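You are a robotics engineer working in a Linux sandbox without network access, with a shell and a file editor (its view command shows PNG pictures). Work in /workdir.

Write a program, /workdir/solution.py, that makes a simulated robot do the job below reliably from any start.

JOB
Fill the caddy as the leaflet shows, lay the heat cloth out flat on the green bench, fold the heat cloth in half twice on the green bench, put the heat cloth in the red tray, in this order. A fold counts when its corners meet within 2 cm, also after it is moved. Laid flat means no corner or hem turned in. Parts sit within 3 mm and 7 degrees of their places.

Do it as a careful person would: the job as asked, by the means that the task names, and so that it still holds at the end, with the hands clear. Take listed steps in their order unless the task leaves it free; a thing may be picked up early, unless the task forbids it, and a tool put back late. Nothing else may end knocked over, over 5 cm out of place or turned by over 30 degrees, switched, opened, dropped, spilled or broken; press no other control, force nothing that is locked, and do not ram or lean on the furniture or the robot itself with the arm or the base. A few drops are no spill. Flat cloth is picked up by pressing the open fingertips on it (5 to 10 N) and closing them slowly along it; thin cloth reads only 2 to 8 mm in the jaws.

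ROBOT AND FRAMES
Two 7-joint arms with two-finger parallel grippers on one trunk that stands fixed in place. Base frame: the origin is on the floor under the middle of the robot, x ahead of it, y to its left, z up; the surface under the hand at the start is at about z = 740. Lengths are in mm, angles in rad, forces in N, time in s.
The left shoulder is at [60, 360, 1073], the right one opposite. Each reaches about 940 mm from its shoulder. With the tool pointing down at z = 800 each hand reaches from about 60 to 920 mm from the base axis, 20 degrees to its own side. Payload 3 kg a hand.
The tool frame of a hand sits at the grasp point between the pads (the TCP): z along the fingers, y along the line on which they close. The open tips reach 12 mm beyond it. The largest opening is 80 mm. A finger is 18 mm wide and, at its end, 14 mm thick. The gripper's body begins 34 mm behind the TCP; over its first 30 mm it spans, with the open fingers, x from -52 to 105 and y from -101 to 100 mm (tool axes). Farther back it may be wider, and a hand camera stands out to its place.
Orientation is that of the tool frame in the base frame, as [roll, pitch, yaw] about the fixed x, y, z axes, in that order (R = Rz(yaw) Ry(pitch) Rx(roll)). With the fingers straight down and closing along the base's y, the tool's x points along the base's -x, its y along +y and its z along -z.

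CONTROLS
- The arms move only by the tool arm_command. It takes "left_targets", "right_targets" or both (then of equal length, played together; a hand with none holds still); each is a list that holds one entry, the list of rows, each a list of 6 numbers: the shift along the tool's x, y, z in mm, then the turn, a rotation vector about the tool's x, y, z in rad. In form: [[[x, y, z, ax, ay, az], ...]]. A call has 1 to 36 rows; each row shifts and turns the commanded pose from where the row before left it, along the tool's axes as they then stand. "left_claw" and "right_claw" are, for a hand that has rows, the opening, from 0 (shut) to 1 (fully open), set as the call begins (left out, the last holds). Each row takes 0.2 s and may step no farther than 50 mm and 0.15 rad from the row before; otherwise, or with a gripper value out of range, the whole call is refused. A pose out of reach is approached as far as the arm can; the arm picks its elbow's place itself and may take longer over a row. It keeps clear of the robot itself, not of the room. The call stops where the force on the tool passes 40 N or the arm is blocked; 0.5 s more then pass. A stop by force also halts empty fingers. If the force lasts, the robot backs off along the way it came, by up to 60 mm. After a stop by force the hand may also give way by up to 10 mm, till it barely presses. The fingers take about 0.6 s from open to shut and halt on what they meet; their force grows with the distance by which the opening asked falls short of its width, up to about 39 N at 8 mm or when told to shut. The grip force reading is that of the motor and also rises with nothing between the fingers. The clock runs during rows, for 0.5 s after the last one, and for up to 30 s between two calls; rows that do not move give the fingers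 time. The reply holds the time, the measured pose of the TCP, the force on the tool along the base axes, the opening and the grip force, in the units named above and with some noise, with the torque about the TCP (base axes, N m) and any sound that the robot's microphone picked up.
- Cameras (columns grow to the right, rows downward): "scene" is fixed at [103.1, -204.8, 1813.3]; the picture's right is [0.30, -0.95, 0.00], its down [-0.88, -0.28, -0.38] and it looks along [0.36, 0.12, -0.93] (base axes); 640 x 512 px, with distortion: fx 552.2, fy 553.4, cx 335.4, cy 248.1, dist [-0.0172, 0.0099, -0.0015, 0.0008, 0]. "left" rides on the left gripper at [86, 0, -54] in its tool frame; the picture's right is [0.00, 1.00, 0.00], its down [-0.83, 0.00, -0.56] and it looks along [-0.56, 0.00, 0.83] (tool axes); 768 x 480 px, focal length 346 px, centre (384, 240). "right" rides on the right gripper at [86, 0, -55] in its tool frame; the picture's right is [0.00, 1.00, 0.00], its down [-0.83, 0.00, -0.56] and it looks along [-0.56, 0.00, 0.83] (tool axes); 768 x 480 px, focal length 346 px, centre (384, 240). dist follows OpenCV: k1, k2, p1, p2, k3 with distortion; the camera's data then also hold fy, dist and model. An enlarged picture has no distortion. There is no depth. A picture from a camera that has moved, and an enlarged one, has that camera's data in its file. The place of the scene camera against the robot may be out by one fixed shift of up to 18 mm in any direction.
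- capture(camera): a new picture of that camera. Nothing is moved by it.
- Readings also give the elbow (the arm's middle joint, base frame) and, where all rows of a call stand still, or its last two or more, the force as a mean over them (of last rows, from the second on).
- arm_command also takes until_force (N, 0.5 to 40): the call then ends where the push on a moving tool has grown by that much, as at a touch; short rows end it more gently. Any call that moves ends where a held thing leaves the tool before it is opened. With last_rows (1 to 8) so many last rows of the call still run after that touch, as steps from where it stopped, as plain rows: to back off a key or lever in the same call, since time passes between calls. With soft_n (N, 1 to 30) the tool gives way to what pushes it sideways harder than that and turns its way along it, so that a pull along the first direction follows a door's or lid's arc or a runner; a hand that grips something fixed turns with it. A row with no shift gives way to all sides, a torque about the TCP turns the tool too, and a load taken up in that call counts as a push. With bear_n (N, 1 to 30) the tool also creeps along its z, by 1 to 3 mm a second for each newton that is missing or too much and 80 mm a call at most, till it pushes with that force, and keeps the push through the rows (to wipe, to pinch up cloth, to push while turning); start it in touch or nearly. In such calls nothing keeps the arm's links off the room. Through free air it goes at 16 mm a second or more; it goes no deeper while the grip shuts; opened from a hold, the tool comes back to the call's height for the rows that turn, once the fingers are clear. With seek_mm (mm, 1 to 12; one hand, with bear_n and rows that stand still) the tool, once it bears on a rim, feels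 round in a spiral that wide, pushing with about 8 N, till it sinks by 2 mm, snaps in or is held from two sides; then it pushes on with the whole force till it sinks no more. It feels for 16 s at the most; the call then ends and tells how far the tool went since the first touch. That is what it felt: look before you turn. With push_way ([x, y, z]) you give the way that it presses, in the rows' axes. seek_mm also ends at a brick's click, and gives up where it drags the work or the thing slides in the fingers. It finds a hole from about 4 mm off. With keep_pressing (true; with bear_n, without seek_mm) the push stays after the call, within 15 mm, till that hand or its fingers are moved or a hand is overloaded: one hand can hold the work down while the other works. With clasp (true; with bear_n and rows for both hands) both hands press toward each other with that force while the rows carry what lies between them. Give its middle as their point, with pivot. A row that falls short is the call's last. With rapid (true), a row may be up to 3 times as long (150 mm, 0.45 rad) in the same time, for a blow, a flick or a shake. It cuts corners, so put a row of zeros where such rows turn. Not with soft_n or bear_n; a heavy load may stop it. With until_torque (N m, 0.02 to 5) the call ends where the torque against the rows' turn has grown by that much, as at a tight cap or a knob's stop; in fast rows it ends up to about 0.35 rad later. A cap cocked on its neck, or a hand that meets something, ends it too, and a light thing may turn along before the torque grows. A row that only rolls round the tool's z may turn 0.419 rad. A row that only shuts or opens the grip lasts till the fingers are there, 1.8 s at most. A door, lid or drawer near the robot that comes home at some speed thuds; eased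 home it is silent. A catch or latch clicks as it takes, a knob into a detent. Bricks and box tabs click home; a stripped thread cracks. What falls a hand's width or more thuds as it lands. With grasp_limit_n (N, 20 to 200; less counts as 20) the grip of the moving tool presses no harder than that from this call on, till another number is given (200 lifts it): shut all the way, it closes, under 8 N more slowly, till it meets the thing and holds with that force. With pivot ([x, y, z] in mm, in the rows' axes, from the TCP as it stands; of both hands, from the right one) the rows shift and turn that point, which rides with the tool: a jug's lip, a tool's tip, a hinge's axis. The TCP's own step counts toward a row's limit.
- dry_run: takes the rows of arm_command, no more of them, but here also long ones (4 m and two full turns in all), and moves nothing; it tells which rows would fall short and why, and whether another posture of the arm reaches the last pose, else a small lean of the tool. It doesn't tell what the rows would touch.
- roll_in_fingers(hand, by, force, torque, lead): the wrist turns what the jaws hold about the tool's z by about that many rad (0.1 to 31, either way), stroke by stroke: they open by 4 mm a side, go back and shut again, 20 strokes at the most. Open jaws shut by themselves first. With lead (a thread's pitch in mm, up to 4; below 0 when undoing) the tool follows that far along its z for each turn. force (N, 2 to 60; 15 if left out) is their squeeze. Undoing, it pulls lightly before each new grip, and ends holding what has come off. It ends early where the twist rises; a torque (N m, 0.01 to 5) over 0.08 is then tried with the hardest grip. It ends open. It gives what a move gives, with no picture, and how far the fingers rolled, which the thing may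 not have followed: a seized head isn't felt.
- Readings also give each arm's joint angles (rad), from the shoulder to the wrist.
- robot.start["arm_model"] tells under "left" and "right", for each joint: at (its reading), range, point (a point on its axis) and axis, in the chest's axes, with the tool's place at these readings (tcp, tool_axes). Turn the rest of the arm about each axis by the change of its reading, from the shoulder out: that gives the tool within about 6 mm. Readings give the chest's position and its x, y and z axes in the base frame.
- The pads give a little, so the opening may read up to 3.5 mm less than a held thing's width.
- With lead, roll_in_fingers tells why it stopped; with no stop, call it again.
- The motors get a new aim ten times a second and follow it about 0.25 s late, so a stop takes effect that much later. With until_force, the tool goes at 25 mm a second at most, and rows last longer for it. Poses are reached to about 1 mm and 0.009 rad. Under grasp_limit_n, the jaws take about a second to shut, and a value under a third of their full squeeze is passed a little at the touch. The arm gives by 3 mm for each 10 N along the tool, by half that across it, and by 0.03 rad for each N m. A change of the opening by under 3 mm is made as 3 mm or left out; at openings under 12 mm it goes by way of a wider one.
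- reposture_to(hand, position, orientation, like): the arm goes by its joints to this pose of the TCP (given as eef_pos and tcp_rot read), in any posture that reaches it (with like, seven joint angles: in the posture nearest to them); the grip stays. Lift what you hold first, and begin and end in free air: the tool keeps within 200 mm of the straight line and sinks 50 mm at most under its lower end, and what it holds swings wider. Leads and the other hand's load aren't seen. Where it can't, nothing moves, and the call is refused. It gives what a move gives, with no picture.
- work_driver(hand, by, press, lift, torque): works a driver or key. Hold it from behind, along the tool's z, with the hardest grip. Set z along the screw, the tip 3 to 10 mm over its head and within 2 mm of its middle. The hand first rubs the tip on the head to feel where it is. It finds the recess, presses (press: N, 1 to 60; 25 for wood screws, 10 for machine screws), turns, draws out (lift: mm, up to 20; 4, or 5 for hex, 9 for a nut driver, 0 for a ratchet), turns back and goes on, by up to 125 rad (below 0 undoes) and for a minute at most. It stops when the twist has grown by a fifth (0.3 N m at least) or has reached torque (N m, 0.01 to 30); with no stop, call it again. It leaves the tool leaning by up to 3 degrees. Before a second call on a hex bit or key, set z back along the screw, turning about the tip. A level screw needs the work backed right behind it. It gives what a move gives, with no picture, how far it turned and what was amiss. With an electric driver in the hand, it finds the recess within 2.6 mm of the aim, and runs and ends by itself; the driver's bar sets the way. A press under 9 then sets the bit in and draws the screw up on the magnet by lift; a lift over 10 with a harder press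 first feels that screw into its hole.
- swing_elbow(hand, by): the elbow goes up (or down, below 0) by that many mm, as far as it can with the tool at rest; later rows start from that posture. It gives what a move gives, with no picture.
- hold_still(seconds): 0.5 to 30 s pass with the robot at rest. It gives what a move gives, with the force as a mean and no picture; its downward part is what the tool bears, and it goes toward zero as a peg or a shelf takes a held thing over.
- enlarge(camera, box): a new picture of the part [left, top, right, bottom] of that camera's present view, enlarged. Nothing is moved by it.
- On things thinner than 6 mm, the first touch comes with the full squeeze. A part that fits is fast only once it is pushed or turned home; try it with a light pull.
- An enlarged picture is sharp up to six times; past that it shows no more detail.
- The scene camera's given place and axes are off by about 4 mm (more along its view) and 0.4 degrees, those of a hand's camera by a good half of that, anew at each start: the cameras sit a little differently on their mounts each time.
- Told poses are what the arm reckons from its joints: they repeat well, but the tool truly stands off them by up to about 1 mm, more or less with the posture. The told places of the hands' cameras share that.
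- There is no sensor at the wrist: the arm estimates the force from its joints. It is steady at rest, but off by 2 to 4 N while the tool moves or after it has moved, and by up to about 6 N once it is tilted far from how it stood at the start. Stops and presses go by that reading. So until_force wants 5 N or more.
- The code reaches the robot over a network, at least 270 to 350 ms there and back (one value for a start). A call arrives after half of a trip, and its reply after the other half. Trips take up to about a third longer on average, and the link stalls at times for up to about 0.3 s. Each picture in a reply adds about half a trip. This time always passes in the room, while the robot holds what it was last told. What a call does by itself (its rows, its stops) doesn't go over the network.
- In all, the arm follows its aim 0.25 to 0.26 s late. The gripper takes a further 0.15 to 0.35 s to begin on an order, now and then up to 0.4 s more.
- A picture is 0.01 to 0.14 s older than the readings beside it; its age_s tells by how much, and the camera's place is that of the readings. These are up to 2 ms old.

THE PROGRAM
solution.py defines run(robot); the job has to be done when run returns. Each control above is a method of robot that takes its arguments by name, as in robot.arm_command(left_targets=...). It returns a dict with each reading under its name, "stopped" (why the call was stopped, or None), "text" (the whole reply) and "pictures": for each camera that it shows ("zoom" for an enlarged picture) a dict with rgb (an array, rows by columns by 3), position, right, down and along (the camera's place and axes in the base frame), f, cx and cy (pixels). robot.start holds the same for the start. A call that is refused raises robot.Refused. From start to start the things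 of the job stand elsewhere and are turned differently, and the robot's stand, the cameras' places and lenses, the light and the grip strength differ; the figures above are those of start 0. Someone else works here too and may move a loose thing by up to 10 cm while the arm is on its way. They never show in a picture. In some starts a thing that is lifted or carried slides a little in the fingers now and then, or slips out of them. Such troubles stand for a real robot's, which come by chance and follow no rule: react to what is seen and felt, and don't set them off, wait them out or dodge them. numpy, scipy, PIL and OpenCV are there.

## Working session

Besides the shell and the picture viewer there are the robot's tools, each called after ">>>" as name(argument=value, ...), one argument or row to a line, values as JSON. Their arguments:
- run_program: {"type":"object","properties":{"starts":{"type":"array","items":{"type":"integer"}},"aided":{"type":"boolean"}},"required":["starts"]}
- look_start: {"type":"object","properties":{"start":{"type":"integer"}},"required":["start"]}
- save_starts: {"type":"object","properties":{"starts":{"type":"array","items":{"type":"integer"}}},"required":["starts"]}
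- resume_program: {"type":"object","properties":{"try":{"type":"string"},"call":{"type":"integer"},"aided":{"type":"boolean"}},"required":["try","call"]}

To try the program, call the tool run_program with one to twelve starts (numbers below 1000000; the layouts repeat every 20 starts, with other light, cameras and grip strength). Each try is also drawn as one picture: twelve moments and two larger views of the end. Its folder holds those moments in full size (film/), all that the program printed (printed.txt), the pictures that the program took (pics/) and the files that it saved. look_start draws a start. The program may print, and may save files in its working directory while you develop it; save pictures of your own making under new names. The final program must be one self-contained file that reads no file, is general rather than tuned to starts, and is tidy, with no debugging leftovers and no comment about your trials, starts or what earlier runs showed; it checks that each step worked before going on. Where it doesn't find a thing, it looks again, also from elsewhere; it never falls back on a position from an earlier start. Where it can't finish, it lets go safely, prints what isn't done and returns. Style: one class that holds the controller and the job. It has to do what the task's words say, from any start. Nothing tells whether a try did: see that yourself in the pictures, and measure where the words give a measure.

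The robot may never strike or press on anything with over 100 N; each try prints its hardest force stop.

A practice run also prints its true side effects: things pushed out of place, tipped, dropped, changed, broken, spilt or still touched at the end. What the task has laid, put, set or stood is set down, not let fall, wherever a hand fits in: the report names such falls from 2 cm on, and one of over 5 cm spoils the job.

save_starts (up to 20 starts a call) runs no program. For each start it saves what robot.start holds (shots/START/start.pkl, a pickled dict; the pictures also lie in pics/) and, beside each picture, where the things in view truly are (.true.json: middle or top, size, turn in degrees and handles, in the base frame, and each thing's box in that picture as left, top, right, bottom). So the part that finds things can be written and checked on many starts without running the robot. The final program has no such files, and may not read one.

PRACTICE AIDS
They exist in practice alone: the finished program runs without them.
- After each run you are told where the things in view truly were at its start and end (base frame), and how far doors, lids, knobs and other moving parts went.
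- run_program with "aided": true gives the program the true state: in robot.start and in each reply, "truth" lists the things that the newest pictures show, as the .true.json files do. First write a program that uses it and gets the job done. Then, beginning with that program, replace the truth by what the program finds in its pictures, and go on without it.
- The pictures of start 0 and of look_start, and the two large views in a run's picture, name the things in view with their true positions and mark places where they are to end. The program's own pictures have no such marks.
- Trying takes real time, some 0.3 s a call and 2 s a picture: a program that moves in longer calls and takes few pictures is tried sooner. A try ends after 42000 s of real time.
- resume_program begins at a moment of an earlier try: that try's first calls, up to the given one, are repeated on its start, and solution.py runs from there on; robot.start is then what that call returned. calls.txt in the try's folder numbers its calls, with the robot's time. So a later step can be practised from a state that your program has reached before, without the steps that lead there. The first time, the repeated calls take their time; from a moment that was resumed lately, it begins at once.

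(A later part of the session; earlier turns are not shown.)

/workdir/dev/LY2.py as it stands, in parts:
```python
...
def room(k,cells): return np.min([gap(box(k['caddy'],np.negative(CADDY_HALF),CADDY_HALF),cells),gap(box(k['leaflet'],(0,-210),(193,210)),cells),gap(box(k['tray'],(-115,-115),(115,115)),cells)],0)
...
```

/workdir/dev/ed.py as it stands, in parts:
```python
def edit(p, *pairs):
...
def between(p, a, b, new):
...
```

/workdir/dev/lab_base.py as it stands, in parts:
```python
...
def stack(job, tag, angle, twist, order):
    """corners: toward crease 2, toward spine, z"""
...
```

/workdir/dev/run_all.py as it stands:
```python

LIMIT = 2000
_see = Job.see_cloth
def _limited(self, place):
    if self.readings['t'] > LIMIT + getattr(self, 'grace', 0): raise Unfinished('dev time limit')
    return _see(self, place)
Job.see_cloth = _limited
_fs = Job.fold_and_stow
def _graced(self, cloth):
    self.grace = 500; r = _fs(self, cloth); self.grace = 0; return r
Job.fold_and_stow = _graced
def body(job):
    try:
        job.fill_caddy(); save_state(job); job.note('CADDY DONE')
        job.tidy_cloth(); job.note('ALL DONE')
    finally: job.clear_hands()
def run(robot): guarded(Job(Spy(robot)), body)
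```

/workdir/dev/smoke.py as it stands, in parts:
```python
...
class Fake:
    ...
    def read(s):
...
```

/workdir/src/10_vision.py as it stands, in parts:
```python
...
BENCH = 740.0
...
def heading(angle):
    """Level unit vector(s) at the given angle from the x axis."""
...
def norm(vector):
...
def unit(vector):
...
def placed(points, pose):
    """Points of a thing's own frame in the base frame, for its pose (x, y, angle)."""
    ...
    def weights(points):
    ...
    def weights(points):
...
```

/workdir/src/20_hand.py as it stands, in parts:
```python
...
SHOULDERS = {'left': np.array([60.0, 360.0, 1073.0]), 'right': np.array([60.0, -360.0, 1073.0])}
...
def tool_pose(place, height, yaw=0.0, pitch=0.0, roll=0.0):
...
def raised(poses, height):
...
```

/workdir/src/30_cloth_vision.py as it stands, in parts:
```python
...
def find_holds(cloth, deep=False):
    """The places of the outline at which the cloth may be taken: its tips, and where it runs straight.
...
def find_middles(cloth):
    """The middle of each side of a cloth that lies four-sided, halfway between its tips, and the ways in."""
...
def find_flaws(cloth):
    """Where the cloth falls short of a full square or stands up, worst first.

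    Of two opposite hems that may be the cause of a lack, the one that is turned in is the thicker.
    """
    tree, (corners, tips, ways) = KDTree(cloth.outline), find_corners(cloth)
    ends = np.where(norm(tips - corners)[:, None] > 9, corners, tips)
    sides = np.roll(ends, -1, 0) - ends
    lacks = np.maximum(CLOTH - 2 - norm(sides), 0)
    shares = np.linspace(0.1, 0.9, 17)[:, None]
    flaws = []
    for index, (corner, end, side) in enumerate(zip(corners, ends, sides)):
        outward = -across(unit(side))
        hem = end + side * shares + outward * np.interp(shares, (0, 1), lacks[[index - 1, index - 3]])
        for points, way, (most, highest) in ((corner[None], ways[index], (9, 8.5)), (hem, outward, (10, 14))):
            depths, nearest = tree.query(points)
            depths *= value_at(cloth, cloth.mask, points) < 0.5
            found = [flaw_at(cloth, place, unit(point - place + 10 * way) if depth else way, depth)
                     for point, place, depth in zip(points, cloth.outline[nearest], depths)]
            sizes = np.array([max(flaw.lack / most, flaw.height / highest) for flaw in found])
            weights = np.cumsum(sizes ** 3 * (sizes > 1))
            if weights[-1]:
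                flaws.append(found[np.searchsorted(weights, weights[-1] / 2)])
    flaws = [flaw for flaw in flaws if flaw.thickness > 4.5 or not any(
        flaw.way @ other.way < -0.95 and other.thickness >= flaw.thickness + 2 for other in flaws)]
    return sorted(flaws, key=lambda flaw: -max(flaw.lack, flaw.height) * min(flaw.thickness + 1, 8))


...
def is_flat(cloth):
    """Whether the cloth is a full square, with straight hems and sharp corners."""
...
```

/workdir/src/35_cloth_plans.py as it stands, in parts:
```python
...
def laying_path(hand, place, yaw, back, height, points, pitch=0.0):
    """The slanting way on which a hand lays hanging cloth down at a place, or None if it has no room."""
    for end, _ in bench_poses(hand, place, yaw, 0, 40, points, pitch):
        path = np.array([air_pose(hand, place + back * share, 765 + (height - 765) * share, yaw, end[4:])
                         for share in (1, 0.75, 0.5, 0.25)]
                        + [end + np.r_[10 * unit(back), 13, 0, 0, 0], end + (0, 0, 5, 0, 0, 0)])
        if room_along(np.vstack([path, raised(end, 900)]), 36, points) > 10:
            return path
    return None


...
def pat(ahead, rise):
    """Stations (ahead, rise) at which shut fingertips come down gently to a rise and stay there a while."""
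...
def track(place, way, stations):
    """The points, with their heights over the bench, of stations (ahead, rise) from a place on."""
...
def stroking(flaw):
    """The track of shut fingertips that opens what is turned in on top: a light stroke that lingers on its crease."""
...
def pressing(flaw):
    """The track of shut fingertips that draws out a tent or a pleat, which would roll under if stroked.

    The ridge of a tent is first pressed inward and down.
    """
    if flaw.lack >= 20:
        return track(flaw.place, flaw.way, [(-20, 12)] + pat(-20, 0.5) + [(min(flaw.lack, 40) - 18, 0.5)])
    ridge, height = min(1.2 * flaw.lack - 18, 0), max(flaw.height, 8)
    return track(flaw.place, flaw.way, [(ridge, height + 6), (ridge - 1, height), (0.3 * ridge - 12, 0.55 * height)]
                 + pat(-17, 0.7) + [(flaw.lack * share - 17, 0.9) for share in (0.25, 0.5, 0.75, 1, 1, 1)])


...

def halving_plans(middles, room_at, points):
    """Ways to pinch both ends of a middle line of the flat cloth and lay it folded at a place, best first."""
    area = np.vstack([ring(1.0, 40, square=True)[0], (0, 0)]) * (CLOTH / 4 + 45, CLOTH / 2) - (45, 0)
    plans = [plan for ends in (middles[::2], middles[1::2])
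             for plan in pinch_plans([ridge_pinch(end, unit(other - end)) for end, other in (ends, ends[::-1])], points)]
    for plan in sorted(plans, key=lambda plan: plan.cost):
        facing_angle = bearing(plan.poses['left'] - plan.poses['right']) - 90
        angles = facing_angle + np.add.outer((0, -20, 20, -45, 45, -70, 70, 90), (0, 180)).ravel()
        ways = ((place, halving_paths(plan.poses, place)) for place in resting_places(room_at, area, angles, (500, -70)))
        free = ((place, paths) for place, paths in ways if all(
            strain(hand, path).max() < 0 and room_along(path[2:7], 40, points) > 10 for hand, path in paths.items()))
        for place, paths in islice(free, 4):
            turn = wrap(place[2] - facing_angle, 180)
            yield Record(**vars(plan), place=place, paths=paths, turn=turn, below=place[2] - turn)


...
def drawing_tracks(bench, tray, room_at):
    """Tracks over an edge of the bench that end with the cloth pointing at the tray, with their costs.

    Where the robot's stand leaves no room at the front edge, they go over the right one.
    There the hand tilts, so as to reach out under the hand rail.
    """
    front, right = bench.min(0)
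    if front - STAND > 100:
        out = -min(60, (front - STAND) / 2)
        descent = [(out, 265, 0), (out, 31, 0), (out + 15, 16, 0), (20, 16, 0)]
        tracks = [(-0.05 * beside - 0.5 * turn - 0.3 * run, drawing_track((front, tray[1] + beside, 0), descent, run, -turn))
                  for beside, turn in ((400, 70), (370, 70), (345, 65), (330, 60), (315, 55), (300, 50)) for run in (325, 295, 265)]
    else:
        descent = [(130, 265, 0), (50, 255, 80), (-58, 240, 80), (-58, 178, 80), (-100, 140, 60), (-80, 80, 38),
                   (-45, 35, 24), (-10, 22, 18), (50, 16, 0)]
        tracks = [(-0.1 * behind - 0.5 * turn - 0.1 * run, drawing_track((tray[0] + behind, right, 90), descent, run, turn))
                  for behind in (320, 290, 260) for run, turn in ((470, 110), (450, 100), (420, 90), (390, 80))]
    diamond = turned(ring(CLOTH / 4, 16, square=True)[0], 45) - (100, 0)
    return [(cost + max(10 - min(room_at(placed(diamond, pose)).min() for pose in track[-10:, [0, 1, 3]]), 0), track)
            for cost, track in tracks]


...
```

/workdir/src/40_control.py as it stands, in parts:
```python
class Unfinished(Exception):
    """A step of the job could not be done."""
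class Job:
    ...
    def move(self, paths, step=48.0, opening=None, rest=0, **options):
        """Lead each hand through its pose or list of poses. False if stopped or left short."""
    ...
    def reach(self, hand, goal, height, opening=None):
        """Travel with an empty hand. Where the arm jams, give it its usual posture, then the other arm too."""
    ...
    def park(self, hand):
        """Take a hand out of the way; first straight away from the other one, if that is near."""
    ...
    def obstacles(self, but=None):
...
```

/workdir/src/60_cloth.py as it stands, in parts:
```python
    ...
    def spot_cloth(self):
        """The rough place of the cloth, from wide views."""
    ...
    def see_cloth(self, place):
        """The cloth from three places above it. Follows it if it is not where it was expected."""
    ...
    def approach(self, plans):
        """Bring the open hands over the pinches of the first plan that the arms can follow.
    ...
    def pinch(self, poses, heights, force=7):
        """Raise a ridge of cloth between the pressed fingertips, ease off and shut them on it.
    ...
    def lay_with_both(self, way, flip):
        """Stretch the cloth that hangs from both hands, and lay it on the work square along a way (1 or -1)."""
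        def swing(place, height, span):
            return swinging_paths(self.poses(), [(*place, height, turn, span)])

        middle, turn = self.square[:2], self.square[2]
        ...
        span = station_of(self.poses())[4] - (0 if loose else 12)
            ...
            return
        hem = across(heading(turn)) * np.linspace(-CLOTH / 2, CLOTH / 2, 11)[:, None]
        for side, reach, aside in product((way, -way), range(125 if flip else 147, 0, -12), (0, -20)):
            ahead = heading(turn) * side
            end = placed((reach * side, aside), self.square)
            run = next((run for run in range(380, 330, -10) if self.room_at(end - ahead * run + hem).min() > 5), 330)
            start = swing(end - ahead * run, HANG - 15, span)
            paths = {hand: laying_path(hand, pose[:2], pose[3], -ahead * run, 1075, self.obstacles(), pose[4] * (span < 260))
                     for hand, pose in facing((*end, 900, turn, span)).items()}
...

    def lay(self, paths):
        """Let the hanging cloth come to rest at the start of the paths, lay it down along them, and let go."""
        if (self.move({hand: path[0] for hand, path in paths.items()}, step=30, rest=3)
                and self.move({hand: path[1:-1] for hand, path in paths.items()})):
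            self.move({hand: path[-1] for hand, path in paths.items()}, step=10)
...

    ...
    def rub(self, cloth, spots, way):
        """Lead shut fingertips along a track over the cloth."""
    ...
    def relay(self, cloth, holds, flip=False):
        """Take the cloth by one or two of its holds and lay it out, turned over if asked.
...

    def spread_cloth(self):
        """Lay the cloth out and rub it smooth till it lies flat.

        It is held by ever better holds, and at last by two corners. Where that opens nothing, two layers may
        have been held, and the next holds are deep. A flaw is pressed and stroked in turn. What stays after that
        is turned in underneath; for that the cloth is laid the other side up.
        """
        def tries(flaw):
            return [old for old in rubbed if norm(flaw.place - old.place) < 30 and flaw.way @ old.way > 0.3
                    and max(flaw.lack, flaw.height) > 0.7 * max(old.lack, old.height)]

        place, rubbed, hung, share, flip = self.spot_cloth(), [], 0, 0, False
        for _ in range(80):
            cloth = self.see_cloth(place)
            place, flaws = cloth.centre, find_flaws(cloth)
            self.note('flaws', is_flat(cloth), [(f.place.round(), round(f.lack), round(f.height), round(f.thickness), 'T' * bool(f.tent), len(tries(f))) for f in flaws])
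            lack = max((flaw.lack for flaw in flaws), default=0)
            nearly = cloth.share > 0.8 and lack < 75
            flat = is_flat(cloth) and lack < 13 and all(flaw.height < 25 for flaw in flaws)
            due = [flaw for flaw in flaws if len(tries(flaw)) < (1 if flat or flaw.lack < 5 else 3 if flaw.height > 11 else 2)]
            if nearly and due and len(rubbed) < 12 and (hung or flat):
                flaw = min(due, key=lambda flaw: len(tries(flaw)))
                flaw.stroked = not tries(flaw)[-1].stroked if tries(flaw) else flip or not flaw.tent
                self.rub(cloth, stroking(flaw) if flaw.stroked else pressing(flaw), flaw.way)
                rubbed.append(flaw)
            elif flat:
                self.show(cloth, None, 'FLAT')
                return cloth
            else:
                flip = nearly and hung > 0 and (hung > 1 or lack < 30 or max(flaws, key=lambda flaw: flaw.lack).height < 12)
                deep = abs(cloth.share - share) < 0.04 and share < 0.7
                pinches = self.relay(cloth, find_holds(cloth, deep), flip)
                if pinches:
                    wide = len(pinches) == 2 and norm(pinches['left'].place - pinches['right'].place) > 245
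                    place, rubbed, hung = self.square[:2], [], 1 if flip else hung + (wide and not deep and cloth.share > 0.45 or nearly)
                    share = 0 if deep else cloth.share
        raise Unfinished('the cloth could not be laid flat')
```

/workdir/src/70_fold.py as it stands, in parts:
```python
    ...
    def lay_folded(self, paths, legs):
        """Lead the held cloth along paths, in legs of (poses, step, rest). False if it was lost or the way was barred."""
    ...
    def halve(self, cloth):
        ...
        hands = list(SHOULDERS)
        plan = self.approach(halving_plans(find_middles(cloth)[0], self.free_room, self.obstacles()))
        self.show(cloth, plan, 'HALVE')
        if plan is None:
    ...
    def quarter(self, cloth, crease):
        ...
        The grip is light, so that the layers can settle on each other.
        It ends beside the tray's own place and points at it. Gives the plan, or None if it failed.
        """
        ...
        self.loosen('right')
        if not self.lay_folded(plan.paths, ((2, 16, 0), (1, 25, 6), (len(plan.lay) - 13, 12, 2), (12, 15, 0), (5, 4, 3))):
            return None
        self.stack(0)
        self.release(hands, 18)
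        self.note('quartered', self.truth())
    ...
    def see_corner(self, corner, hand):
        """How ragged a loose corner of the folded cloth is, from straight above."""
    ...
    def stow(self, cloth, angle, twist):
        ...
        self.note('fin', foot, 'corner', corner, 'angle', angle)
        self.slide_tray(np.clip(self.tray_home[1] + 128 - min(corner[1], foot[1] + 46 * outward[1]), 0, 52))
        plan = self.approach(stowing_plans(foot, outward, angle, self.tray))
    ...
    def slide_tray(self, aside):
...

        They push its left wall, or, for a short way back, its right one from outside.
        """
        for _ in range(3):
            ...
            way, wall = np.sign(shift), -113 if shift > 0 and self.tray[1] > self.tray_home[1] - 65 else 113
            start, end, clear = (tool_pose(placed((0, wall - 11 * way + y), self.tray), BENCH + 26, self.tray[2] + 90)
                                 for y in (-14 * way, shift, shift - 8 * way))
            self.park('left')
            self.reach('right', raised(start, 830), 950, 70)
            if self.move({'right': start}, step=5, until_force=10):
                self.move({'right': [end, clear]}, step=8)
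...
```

```bash
cd /workdir && cp -r src bak/src_155 && python - <<'E'
exec(open('/workdir/dev/ed.py').read())
edit('30_cloth_vision.py',
("""                flaws.append(found[np.searchsorted(weights, weights[-1] / 2)])
""","""                flaws.append(found[np.searchsorted(weights, weights[-1] / 2)])
    for flaw in flaws:
        hem = unit(sides[np.abs(sides @ flaw.way).argmin()])
        flaw.hem = hem * np.sign((cloth.centre - flaw.place) @ hem)
"""),
('''    """Where the cloth falls short of a full square or stands up, worst first.
''','''    """Where the cloth falls short of a full square or stands up, worst first, each with the way to its hem's middle.
'''))
edit('35_cloth_plans.py',
('''    """The slanting way on which a hand lays hanging cloth down at a place, or None if it has no room."""
''','''    """The slanting way on which a hand lays hanging cloth down at a place, or None if it has no room.

    It is shallow at first, so that the lower hem trails by the time that it touches.
    """
'''),
("""765 + (height - 765) * share, yaw, end[4:])
                         for share in (1, 0.75, 0.5, 0.25)]""","""765 + (height - 765) * rise, yaw, end[4:])
                         for share, rise in ((1, 1), (0.88, 0.96), (0.75, 0.83), (0.5, 0.55), (0.25, 0.27))]"""),
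('''    The ridge of a tent is first pressed inward and down.
''','''    The ridge of a tent is pressed inward and down, first beside the flaw, where it is more open.
'''),
("""    return track(flaw.place, flaw.way, [(ridge, height + 6), (ridge - 1, height), (0.3 * ridge - 12, 0.55 * height)]
                 + pat(-17, 0.7) + [(flaw.lack * share - 17, 0.9) for share in (0.25, 0.5, 0.75, 1, 1, 1)])
""","""    press = [(ridge, height + 6), (ridge - 1, height), (0.3 * ridge - 12, 0.55 * height)] + pat(-17, 0.7)
    pull = [(flaw.lack * share - 17, 0.9) for share in (0.25, 0.5, 0.75, 1, 1, 1)]
    return np.vstack([track(flaw.place + flaw.hem * 24, flaw.way, press + [(-17, height + 6)]),
                      track(flaw.place, flaw.way, press + pull)])
"""),
('''def halving_plans(middles, room_at, points):
    """Ways to pinch both ends of a middle line of the flat cloth and lay it folded at a place, best first."""
''','''def halving_plans(middles, held, room_at, points):
    """Ways to pinch both ends of a middle line of the flat cloth and lay it folded at a place, best first.

    The half toward the way held, whose hem the fingers have bent down, is best on top.
    """
'''),
("""        angles = facing_angle + np.add.outer((0, -20, 20, -45, 45, -70, 70, 90), (0, 180)).ravel()
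""","""        sides = (0, 180) if heading(facing_angle) @ held < 0.5 else (180, 0)
        angles = facing_angle + np.add.outer(sides, (0, -20, 20, -45, 45, -70, 70, 90)).ravel()
"""),
("for run, turn in ((470, 110), (450, 100), (420, 90), (390, 80))]","for run, turn in ((505, 110), (470, 110), (450, 100), (420, 90))]"))
edit('60_cloth.py',
("""        for side, reach, aside in product((way, -way), range(125 if flip else 147, 0, -12), (0, -20)):
""","""        for side, reach, aside, most in product((way, -way), range(125 if flip else 147, 0, -12), (0, -20), (430, 380)):
"""),
("for run in range(380, 330, -10)","for run in range(most, 330, -10)"),
("-ahead * run, 1075,","-ahead * run, 1066,"),
("""                and self.move({hand: path[1:-1] for hand, path in paths.items()})):""",
"""                and self.move({hand: path[1:3] for hand, path in paths.items()}, step=20)
                and self.move({hand: path[3:-1] for hand, path in paths.items()})):"""))
between('60_cloth.py','    def spread_cloth(',None,'''    def spread_cloth(self):
        """Lay the cloth out and rub it smooth till it lies flat.

        It is held by ever better holds, and at last by two corners. Where that opens nothing, two layers may
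        have been held, and the next holds are deep. A steep tent is pressed open. What is turned in underneath is
        left to trail once more; if it stays, the cloth is laid the other side up, where it can be stroked open.
        """
        def tries(flaw):
            return [old for old in rubbed if norm(flaw.place - old.place) < 30 and flaw.way @ old.way > 0.3
                    and max(flaw.lack, flaw.height) > 0.7 * max(old.lack, old.height)]

        def chances(flaw):
            if not flipped and (flat and flaw.lack < 7 and flaw.height < 14 if flaw.tent else flaw.height < 9):
                return 0
            return 1 if flat or flaw.lack < 5 else 3 if flaw.height > 11 else 2

        place, rubbed, hung, share, flip, flipped = self.spot_cloth(), [], 0, 0, False, False
        for _ in range(80):
            cloth = self.see_cloth(place)
            place, flaws = cloth.centre, find_flaws(cloth)
            self.note('flaws', is_flat(cloth), [(f.place.round(), round(f.lack), round(f.height), round(f.thickness), 'T' * bool(f.tent), len(tries(f))) for f in flaws])
            worst = max(flaws, key=lambda flaw: flaw.lack, default=None)
            lack = worst.lack if worst else 0
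            nearly = cloth.share > 0.8 and lack < 75
            flat = is_flat(cloth) and lack < 13 and all(flaw.height < 25 for flaw in flaws)
            due = [flaw for flaw in flaws if len(tries(flaw)) < chances(flaw)]
            if nearly and due and len(rubbed) < 12 and (hung or flat):
                flaw = min(due, key=lambda flaw: len(tries(flaw)))
                flaw.stroked = not tries(flaw)[-1].stroked if tries(flaw) and flipped else flip or not flaw.tent
                self.rub(cloth, stroking(flaw) if flaw.stroked else pressing(flaw), flaw.way)
                rubbed.append(flaw)
            elif flat:
                self.show(cloth, None, 'FLAT')
                return cloth
            else:
                pressed_in = bool(worst and tries(worst) and (lack < 30 or worst.height < 12))
                flip = nearly and hung + pressed_in > 1
                deep = abs(cloth.share - share) < 0.04 and share < 0.7
                holds = find_holds(cloth, deep)
                for hold in holds:
                    hold.worth *= 0.75 if nearly and lack > 9 and (hold.place - worst.place) @ worst.way > -60 else 1
                pinches = self.relay(cloth, holds, flip)
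                if pinches:
                    corners = [pinch.place for pinch in pinches.values() if pinch.kind == 'corner']
                    wide = len(corners) == 2 and norm(corners[0] - corners[1]) > 245 and cloth.share > 0.45
                    place, rubbed, hung = self.square[:2], [], 1 if flip else hung + (wide and not deep or nearly)
                    share, flipped = 0 if deep else cloth.share, flipped or flip
        raise Unfinished('the cloth could not be laid flat')
''')
edit('70_fold.py',
("""        plan = self.approach(halving_plans(find_middles(cloth)[0], self.free_room, self.obstacles()))
""","""        held = unit(sum((place - cloth.centre for place in self.released), np.zeros(2)))
        plan = self.approach(halving_plans(find_middles(cloth)[0], held, self.free_room, self.obstacles()))
"""),
("""        if not self.lay_folded(plan.paths, ((2, 16, 0), (1, 25, 6), (len(plan.lay) - 13, 12, 2), (12, 15, 0), (5, 4, 3))):
            return None
        self.stack(0)
""","""        lift, back = plan.paths['right'][:2], -heading(plan.place[2])
        for most in DRAWS:
            if not self.lay_folded({'right': np.vstack([lift, plan.lay])},
                                   ((2, 16, 0), (1, 25, 6), (len(plan.lay) - 13, 12, 2), (12, 15, 0))):
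                return None
            self.stack(1)
            if self.see_corner(Record(place=plan.place[:2] + back * 115, way=back, height=0), 'left') < most:
                break
            self.park('left')
            lift = plan.lay[-1] + [np.r_[back * 30, 95, 0, 0, 0], np.r_[back * 140, 240, 0, 0, 0]]
        if not self.lay_folded({'right': plan.bend}, ((5, 4, 3),)):
            return None
        self.stack(0)
"""),
("        It ends beside the tray's own place and points at it. Gives the plan, or None if it failed.","        It ends beside the tray's own place and points at it. If its loose corner is ragged, it is drawn anew.\n        Gives the plan, or None if it failed."),
("self.tray_home[1] + 128 - min(","self.tray_home[1] + 136 - min("),
("""        They push its left wall, or, for a short way back, its right one from outside.
""","""        They push its left wall, or, for a short way back, its right one from outside, leaning away from the hand rail.
"""),
("""            start, end, clear = (tool_pose(placed((0, wall - 11 * way + y), self.tray), BENCH + 26, self.tray[2] + 90)
                                 for y in (-14 * way, shift, shift - 8 * way))
            self.park('left')
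            self.reach('right', raised(start, 830), 950, 70)
""","""            start, end, clear = (tool_pose(placed((0, wall - 11 * way + y), self.tray), BENCH + 26, self.tray[2] + 90,
                                           18 * (wall < 0)) for y in (-14 * way, shift, shift - 8 * way))
            for hand in SHOULDERS:
                self.park(hand)
            self.reach('right', raised(start, 830), 930, 70)
"""))
E
sed -n 75,166p src/20_hand.py | grep -n "def \|tray" ; grep -n "def fill_caddy" -A32 src/50_caddy.py; grep -n "def survey" -A25 src/50_caddy.py; grep -n "halving_plans" dev/*.py | cut -c1-160
```

```text
11:def part_points(name, pose, foot=BENCH):
20:def caddy_points(pose):
24:def leaflet_points(pose):
30:def tray_points(pose):
34:def grip_options(name, pose, height, pitch, shift, opening, points):
44:def plan_transfers(name, start, goal, floor, points):
70:def plan_rightings(name, pose, points, skews=(0, -40, 40)):
55:    def fill_caddy(self):
56-        """Tubes by the dots at their holes, then the candles, the block and the glue."""
57-        for shift in (0, 50, -50):
58-            views = self.survey(shift)
59-            colours = self.calibrate_camera()
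60-            if colours:
61-                break
62-        else:
63-            raise Unfinished('the caddy was not found')
64-        places = dict(zip(colours, TUBE_HOLES))
65-        waiting = [Record(name=name, hole=hole, step=step, failures=0) for name, hole, step in zip(
66-            TUBE_COLOURS + ('candle', 'candle', 'block', 'glue'),
67-            [places[colour] for colour in TUBE_COLOURS] + CANDLE_HOLES + [BLOCK_HOLE, GLUE_HOLE],
68-            (1, 1, 1, 1, 2, 2, 3, 4))]
69-        self.find_loose(views, [slot.name for slot in waiting])
70-        while waiting:
71-            slot = min(waiting, key=lambda slot: (slot.step, slot.failures // 3))
72-            if self.seat_part(slot):
73-                waiting.remove(slot)
74-                self.seated.append(slot)
75-                waiting = waiting or self.empty_slots()
76-                if len(self.loose) >= len(waiting):
77-                    continue
78-            slot.failures += 1
79-            if slot.failures > 8:
80-                raise Unfinished(f'the {slot.name} part could not be put in the caddy')
81-            views = self.survey(40 * (slot.failures % 3 - 1))
82-            self.find_loose(views, [slot.name for slot in waiting])
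83-            if slot in waiting and not any(part.sure for part in self.loose if part.name == slot.name):
84-                self.right_part(views, slot.name)
85-
86-    def empty_slots(self):
87-        """Look down on the caddy, and give back the slots in which no part shows."""
4:    def survey(self, shift=0.0):
5-        """Views of the whole work area, with the bench, the leaflet, the tray and the caddy found in them."""
6-        views = [self.look_from((x - shift / 2, y + shift), 1230, pitch) for x, y, pitch in (
7-            (450, -20, 34), (450, 250, 34), (450, 520, 34), (570, 540, 15), (570, 300, 15), (570, 60, 15))]
8-        self.cameras['left'].cast = colour_cast(views)
9-        for view in views:
10-            view.cast = self.cameras['left'].cast
11-        self.bench = find_bench(views)
12-        self.leaflet = find_leaflet(views, self.bench)
13-        self.tray = find_tray(views, self.bench)
14-        self.parking['right'][1] = max(self.tray[1] - 60, -480)
15-        self.caddy, _ = find_caddy(views, self.bench, (220, -250), (900, 720))
16-        cells = grid((200, -300), (900, 700), 10).reshape(-1, 2)
17-        self.covered = cells[blend(views, 'bench', at(cells, BENCH))[0] < 0.3]
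18-        return views
19-
20-    def calibrate_camera(self):
21-        """Use the caddy as a target, to learn how the left camera truly sits on its mount."""
22-        views = []
23-        for yaw, side, height in ((0, -90, 1040), (0, 50, 930), (-90, 0, 930), (-180, 0, 930)):
24-            self.reach('left', tool_pose(placed((-25, side), (*self.caddy[:2], yaw)), height, yaw), 930, opening=80)
25-            views.append(self.look('left', at(self.caddy, CADDY_TOP), 90))
26-        fit = calibrate(views, self.caddy)
27-        if fit is None:
28-            return None
29-        self.cameras['left'].error, self.caddy = fit
```

```bash
cd /workdir && wc -l src/*.py src/final/run.py dev/hooks.py dev/run_all.py && cat src/70_fold.py
```

```text
   505 src/10_vision.py
   166 src/20_hand.py
   249 src/30_cloth_vision.py
   396 src/35_cloth_plans.py
   182 src/40_control.py
   328 src/50_caddy.py
   302 src/60_cloth.py
   240 src/70_fold.py
    19 src/final/run.py
   112 dev/hooks.py
    17 dev/run_all.py
  2516 total

    # ------------------------------------------------------------ folding the cloth

    def lead(self, paths, step, rest):
        """Lead the held cloth along paths. False if it was lost or the way was barred.

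        A light grip may be reported as lost while the cloth is still between the fingers; then the move goes on.
        """
        for _ in range(20):
            rows = self.steps(paths, step)
            if not all(map(self.has_cloth, paths)):
                break
            if self.move(paths, step=step, rest=rest):
                return True
            stop = re.search(r'row (\d+).*left the tool', self.readings['stopped'] or '')
            if not stop:
                break
            paths = dict(zip(paths, rows[min(int(stop[1]), len(rows) - 1):].swapaxes(0, 1)))
        return False

    def lay_folded(self, paths, legs):
        """Lead the held cloth along paths, in legs of (poses, step, rest). False if it was lost or the way was barred."""
        first = 0
        for count, step, rest in legs:
            if not self.lead({hand: path[first:first + count] for hand, path in paths.items()}, step, rest):
                self.put_cloth_down()
                return False
            first += count
        return True

    def halve(self, cloth):
        """Make the first fold: lift the cloth by its middle line and lay the hanging halves down together.

        Gives the pose at which it was laid, which points at the crease. None if it failed.
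        """
        hands = list(SHOULDERS)
        held = unit(sum((place - cloth.centre for place in self.released), np.zeros(2)))
        plan = self.approach(halving_plans(find_middles(cloth)[0], held, self.free_room, self.obstacles()))
        self.show(cloth, plan, 'HALVE')
        if plan is None:
            self.relay(cloth, find_holds(cloth))
            return None
        self.note('halve to', plan.place, self.mark('inner', plan.below))
        if len(self.pinch(plan.poses, dict.fromkeys(hands, 4))) < 2:
            self.undo_pinch(plan.poses, 45)
            self.rise(hands)
            self.move(plan.back)
            return None
        if not self.lay_folded(plan.paths, ((1, 15, 0), (2, 25, 4), (2, 35, 0), (2, 18, 0))):
            return None
        self.grip(hands, 30, rows=2)
        self.move({hand: path[7] for hand, path in plan.paths.items()}, step=5)
        self.grip(hands, 0, rows=2)
        self.move({hand: path[8:] for hand, path in plan.paths.items()}, step=3)
        self.note('ironed', self.truth(), [self.width(h) for h in hands])
        self.release(hands, 14)
        return plan.place

    def loosen(self, hand):
        """Ease the grip on a ridge of cloth till it is light."""
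        for light in (4.4, 5.0, 5.6):
            for opening, rows in ((12, 2), (None, 4), (light, 4), (None, 5)):
                self.grip([hand], opening, rows=rows)
            self.note('soft', self.width(hand), self.readings[hand + '_finger_force'])
            if self.readings[hand + '_finger_force'] < 10:
                break

    def quarter(self, cloth, crease):
        """Make the second fold, with one hand at the first crease, where a pinch takes both layers.

        The grip is light, so that the layers can settle on each other.
        It ends beside the tray's own place and points at it. If its loose corner is ragged, it is drawn anew.
        Gives the plan, or None if it failed.
        """
        hands, (middle, inward) = ['right'], side_toward(cloth, crease)
        tracks = drawing_tracks(self.bench, self.tray_home, self.room_at)
        plan = self.approach(islice(quartering_plans(middle, inward, tracks, self.obstacles()), 60))
        self.show(cloth, plan, 'QUARTER')
        if plan is None:
            return None
        self.note('quarter to', plan.place, plan.poses['right'], plan.lay[0], self.mark('lower', plan.poses['right'][3] - plan.lay[-1][3] + plan.place[2], plan))
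        for nearer, force in ((0, 7), (4, 9), (7, 7)):
            poses = {'right': plan.poses['right'] - np.r_[inward * nearer, 0, 0, 0, 0]}
            if self.pinch(poses, {'right': 10}, force) and 2.8 < self.width('right') < 6.5:
                break
            self.undo_pinch(poses, 42)
        else:
            self.rise(hands)
            return None
        self.loosen('right')
        lift, back = plan.paths['right'][:2], -heading(plan.place[2])
        for most in DRAWS:
            if not self.lay_folded({'right': np.vstack([lift, plan.lay])},
                                   ((2, 16, 0), (1, 25, 6), (len(plan.lay) - 13, 12, 2), (12, 15, 0))):
                return None
            self.stack(1)
            if self.see_corner(Record(place=plan.place[:2] + back * 115, way=back, height=0), 'left') < most:
                break
            self.park('left')
            lift = plan.lay[-1] + [np.r_[back * 30, 95, 0, 0, 0], np.r_[back * 140, 240, 0, 0, 0]]
        if not self.lay_folded({'right': plan.bend}, ((5, 4, 3),)):
            return None
        self.stack(0)
        self.release(hands, 18)
        self.note('quartered', self.truth())
        return plan

    def in_tray(self, points):
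        return np.abs(turned(points - self.tray[:2], -self.tray[2])).max() < 118

    def see_corner(self, corner, hand):
        """How ragged a loose corner of the folded cloth is, from straight above."""
        view = self.look_from(corner.place, 1230, 34, LOOKING[hand], at(corner.place, BENCH), 105, hand)
        for thing in self.things():
            hide(view, thing)
        self.note('ragged', self.nv, corner.place.round(), round(bearing(corner.way)), raggedness(view, corner, 4 * self.in_tray(corner.place)), corner.height)
        return raggedness(view, corner, 4 * self.in_tray(corner.place))

    def see_folded(self, place, layers, most, stroke=True):
        """The cloth that lies at a pose in so many layers, or None if a loose corner is more ragged than the most.

        Loose corners that stand up are first stroked down.
        """
        cloth = self.see_cloth(place[:2])
        self.report(cloth, 2 * CLOTH / layers, place[2])
        if not is_oblong(cloth, 2 * CLOTH / layers):
            return None
        corners = loose_corners(cloth, place[2])
        curls = [corner for corner in corners if stroke and corner.height > 12]
        for curl in curls:
            flaw = Record(place=curl.place - curl.way * 8, way=curl.way, lack=12)
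            self.rub(cloth, stroking(flaw) + (0, 0, layers - 1), curl.way)
        if curls:
            return self.see_folded(place, layers, most, False)
        return cloth if all(self.see_corner(corner, self.viewer(place[:2])) < most for corner in corners) else None

    def stow(self, cloth, angle, twist):
        """Take the folded cloth by the fin at its closed corner, and draw it over the rim into the tray.

        First the tray is brought back, as far as it leaves room for the fingers.
        Gives the pose at which the cloth should then lie, which points at the closed corner.
        """
        corners = fit_quadrangle(cloth.outline)
        corner, outward = corners[(corners @ heading(angle)).argmax()], -side_toward(cloth, angle + twist)[1]
        angle = bearing(outward) - twist
        foot = corner - heading(angle - twist) * 19 - outward * 14
        self.note('fin', foot, 'corner', corner, 'angle', angle)
        self.slide_tray(np.clip(self.tray_home[1] + 136 - min(corner[1], foot[1] + 46 * outward[1]), 0, 52))
        plan = self.approach(stowing_plans(foot, outward, angle, self.tray))
        self.show(cloth, plan, 'STOW')
        if plan is None:
            return np.append(cloth.centre, angle)
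        pose, path = plan.poses['right'], plan.paths['right']
        if self.move({'right': pose + (0, 0, 25, 0, 0, 0)}, step=20) and self.move({'right': pose}, step=5, rest=2):
            for opening, back in ((24, 5), (13, 10)):
                self.move({'right': pose - np.r_[outward * back, 0, 0, 0, 0]}, step=3, opening=opening, rest=1)
            self.move({'right': plan.grip}, step=3, rest=1)
            self.shut(['right'])
            self.note('fin held', self.width('right'), self.truth())
        if self.has_cloth('right') and self.width('right') > 2.8:
            if self.move({'right': path[:-1]}, step=16) and self.has_cloth('right'):
                self.move({'right': path[-1]}, step=6, rest=1)
        self.note('drawn', self.width('right'), self.truth(), path[-1])
        end = self.pose('right')
        angle += end[3] - plan.grip[3]
        self.release(['right'], 18)
        return np.append(end[:2] - heading(angle) * 95, angle)

    def slide_tray(self, aside):
        """Push the tray with the open fingers, till it stands so far to the right of its own place.

        They push its left wall, or, for a short way back, its right one from outside, leaning away from the hand rail.
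        """
        for _ in range(3):
            shift = turned(self.tray_home[:2] - (0, aside) - self.tray[:2], -self.tray[2])[1]
            if abs(shift) < 9:
                return
            way, wall = np.sign(shift), -113 if shift > 0 and self.tray[1] > self.tray_home[1] - 65 else 113
            start, end, clear = (tool_pose(placed((0, wall - 11 * way + y), self.tray), BENCH + 26, self.tray[2] + 90,
                                           18 * (wall < 0)) for y in (-14 * way, shift, shift - 8 * way))
            for hand in SHOULDERS:
                self.park(hand)
            self.reach('right', raised(start, 830), 930, 70)
            if self.move({'right': start}, step=5, until_force=10):
                self.move({'right': [end, clear]}, step=8)
            self.rise(['right'])
            self.see_tray()
            self.note('tray', self.tray, self.tray_home, aside)

    def make_room(self):
        """Slide the tray aside for a while, and choose where to spread the cloth."""
        self.slide_tray(90)
        self.square = work_square(self.free_room, self.obstacles())
        self.note('square', self.square, self.tray)

    def fold_and_stow(self, cloth):
        """Fold the flat cloth twice and put it in the tray. False as soon as a step has gone wrong."""
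        place = self.halve(cloth)
        if place is None:
            return False
        cloth = self.see_folded(place, 2, 26, stroke=False)
        plan = cloth and self.quarter(cloth, place[2])
        if plan:
            place = plan.place
            for moves in range(3):
                cloth = self.see_folded(place, 4, 20, stroke=not moves)
                if cloth is None:
                    break
                if self.in_tray(cloth.outline):
                    return True
                if moves < 2:
                    place = self.stow(cloth, place[2], plan.twist)
        self.unfold(place, 20 if plan else 50)
        return False

    def tidy_cloth(self):
        """Spread the cloth, fold it twice and put it in the tray. After a mishap, spread it anew."""
        self.see_tray()
        for hand in SHOULDERS:
            self.align_camera(hand)
        self.see_tray()
        self.tray_home = self.tray
        self.make_room()
        for attempt in range(8):
            self.note('ATTEMPT', attempt)
            cloth = self.spread_cloth()
            save_state(self)
            if self.fold_and_stow(cloth):
                return
        raise Unfinished('the cloth is not folded and in the tray')

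    def clear_hands(self):
        """Set down whatever is still held, bring the tray back to its place, and take the hands away."""
        if self.square is not None:
            self.put_cloth_down()
            self.slide_tray(0)
        elif self.held and self.holds(self.held):
            self.set_down(self.held, self.pose('left')[4])
        for hand in SHOULDERS:
            self.park(hand)
```

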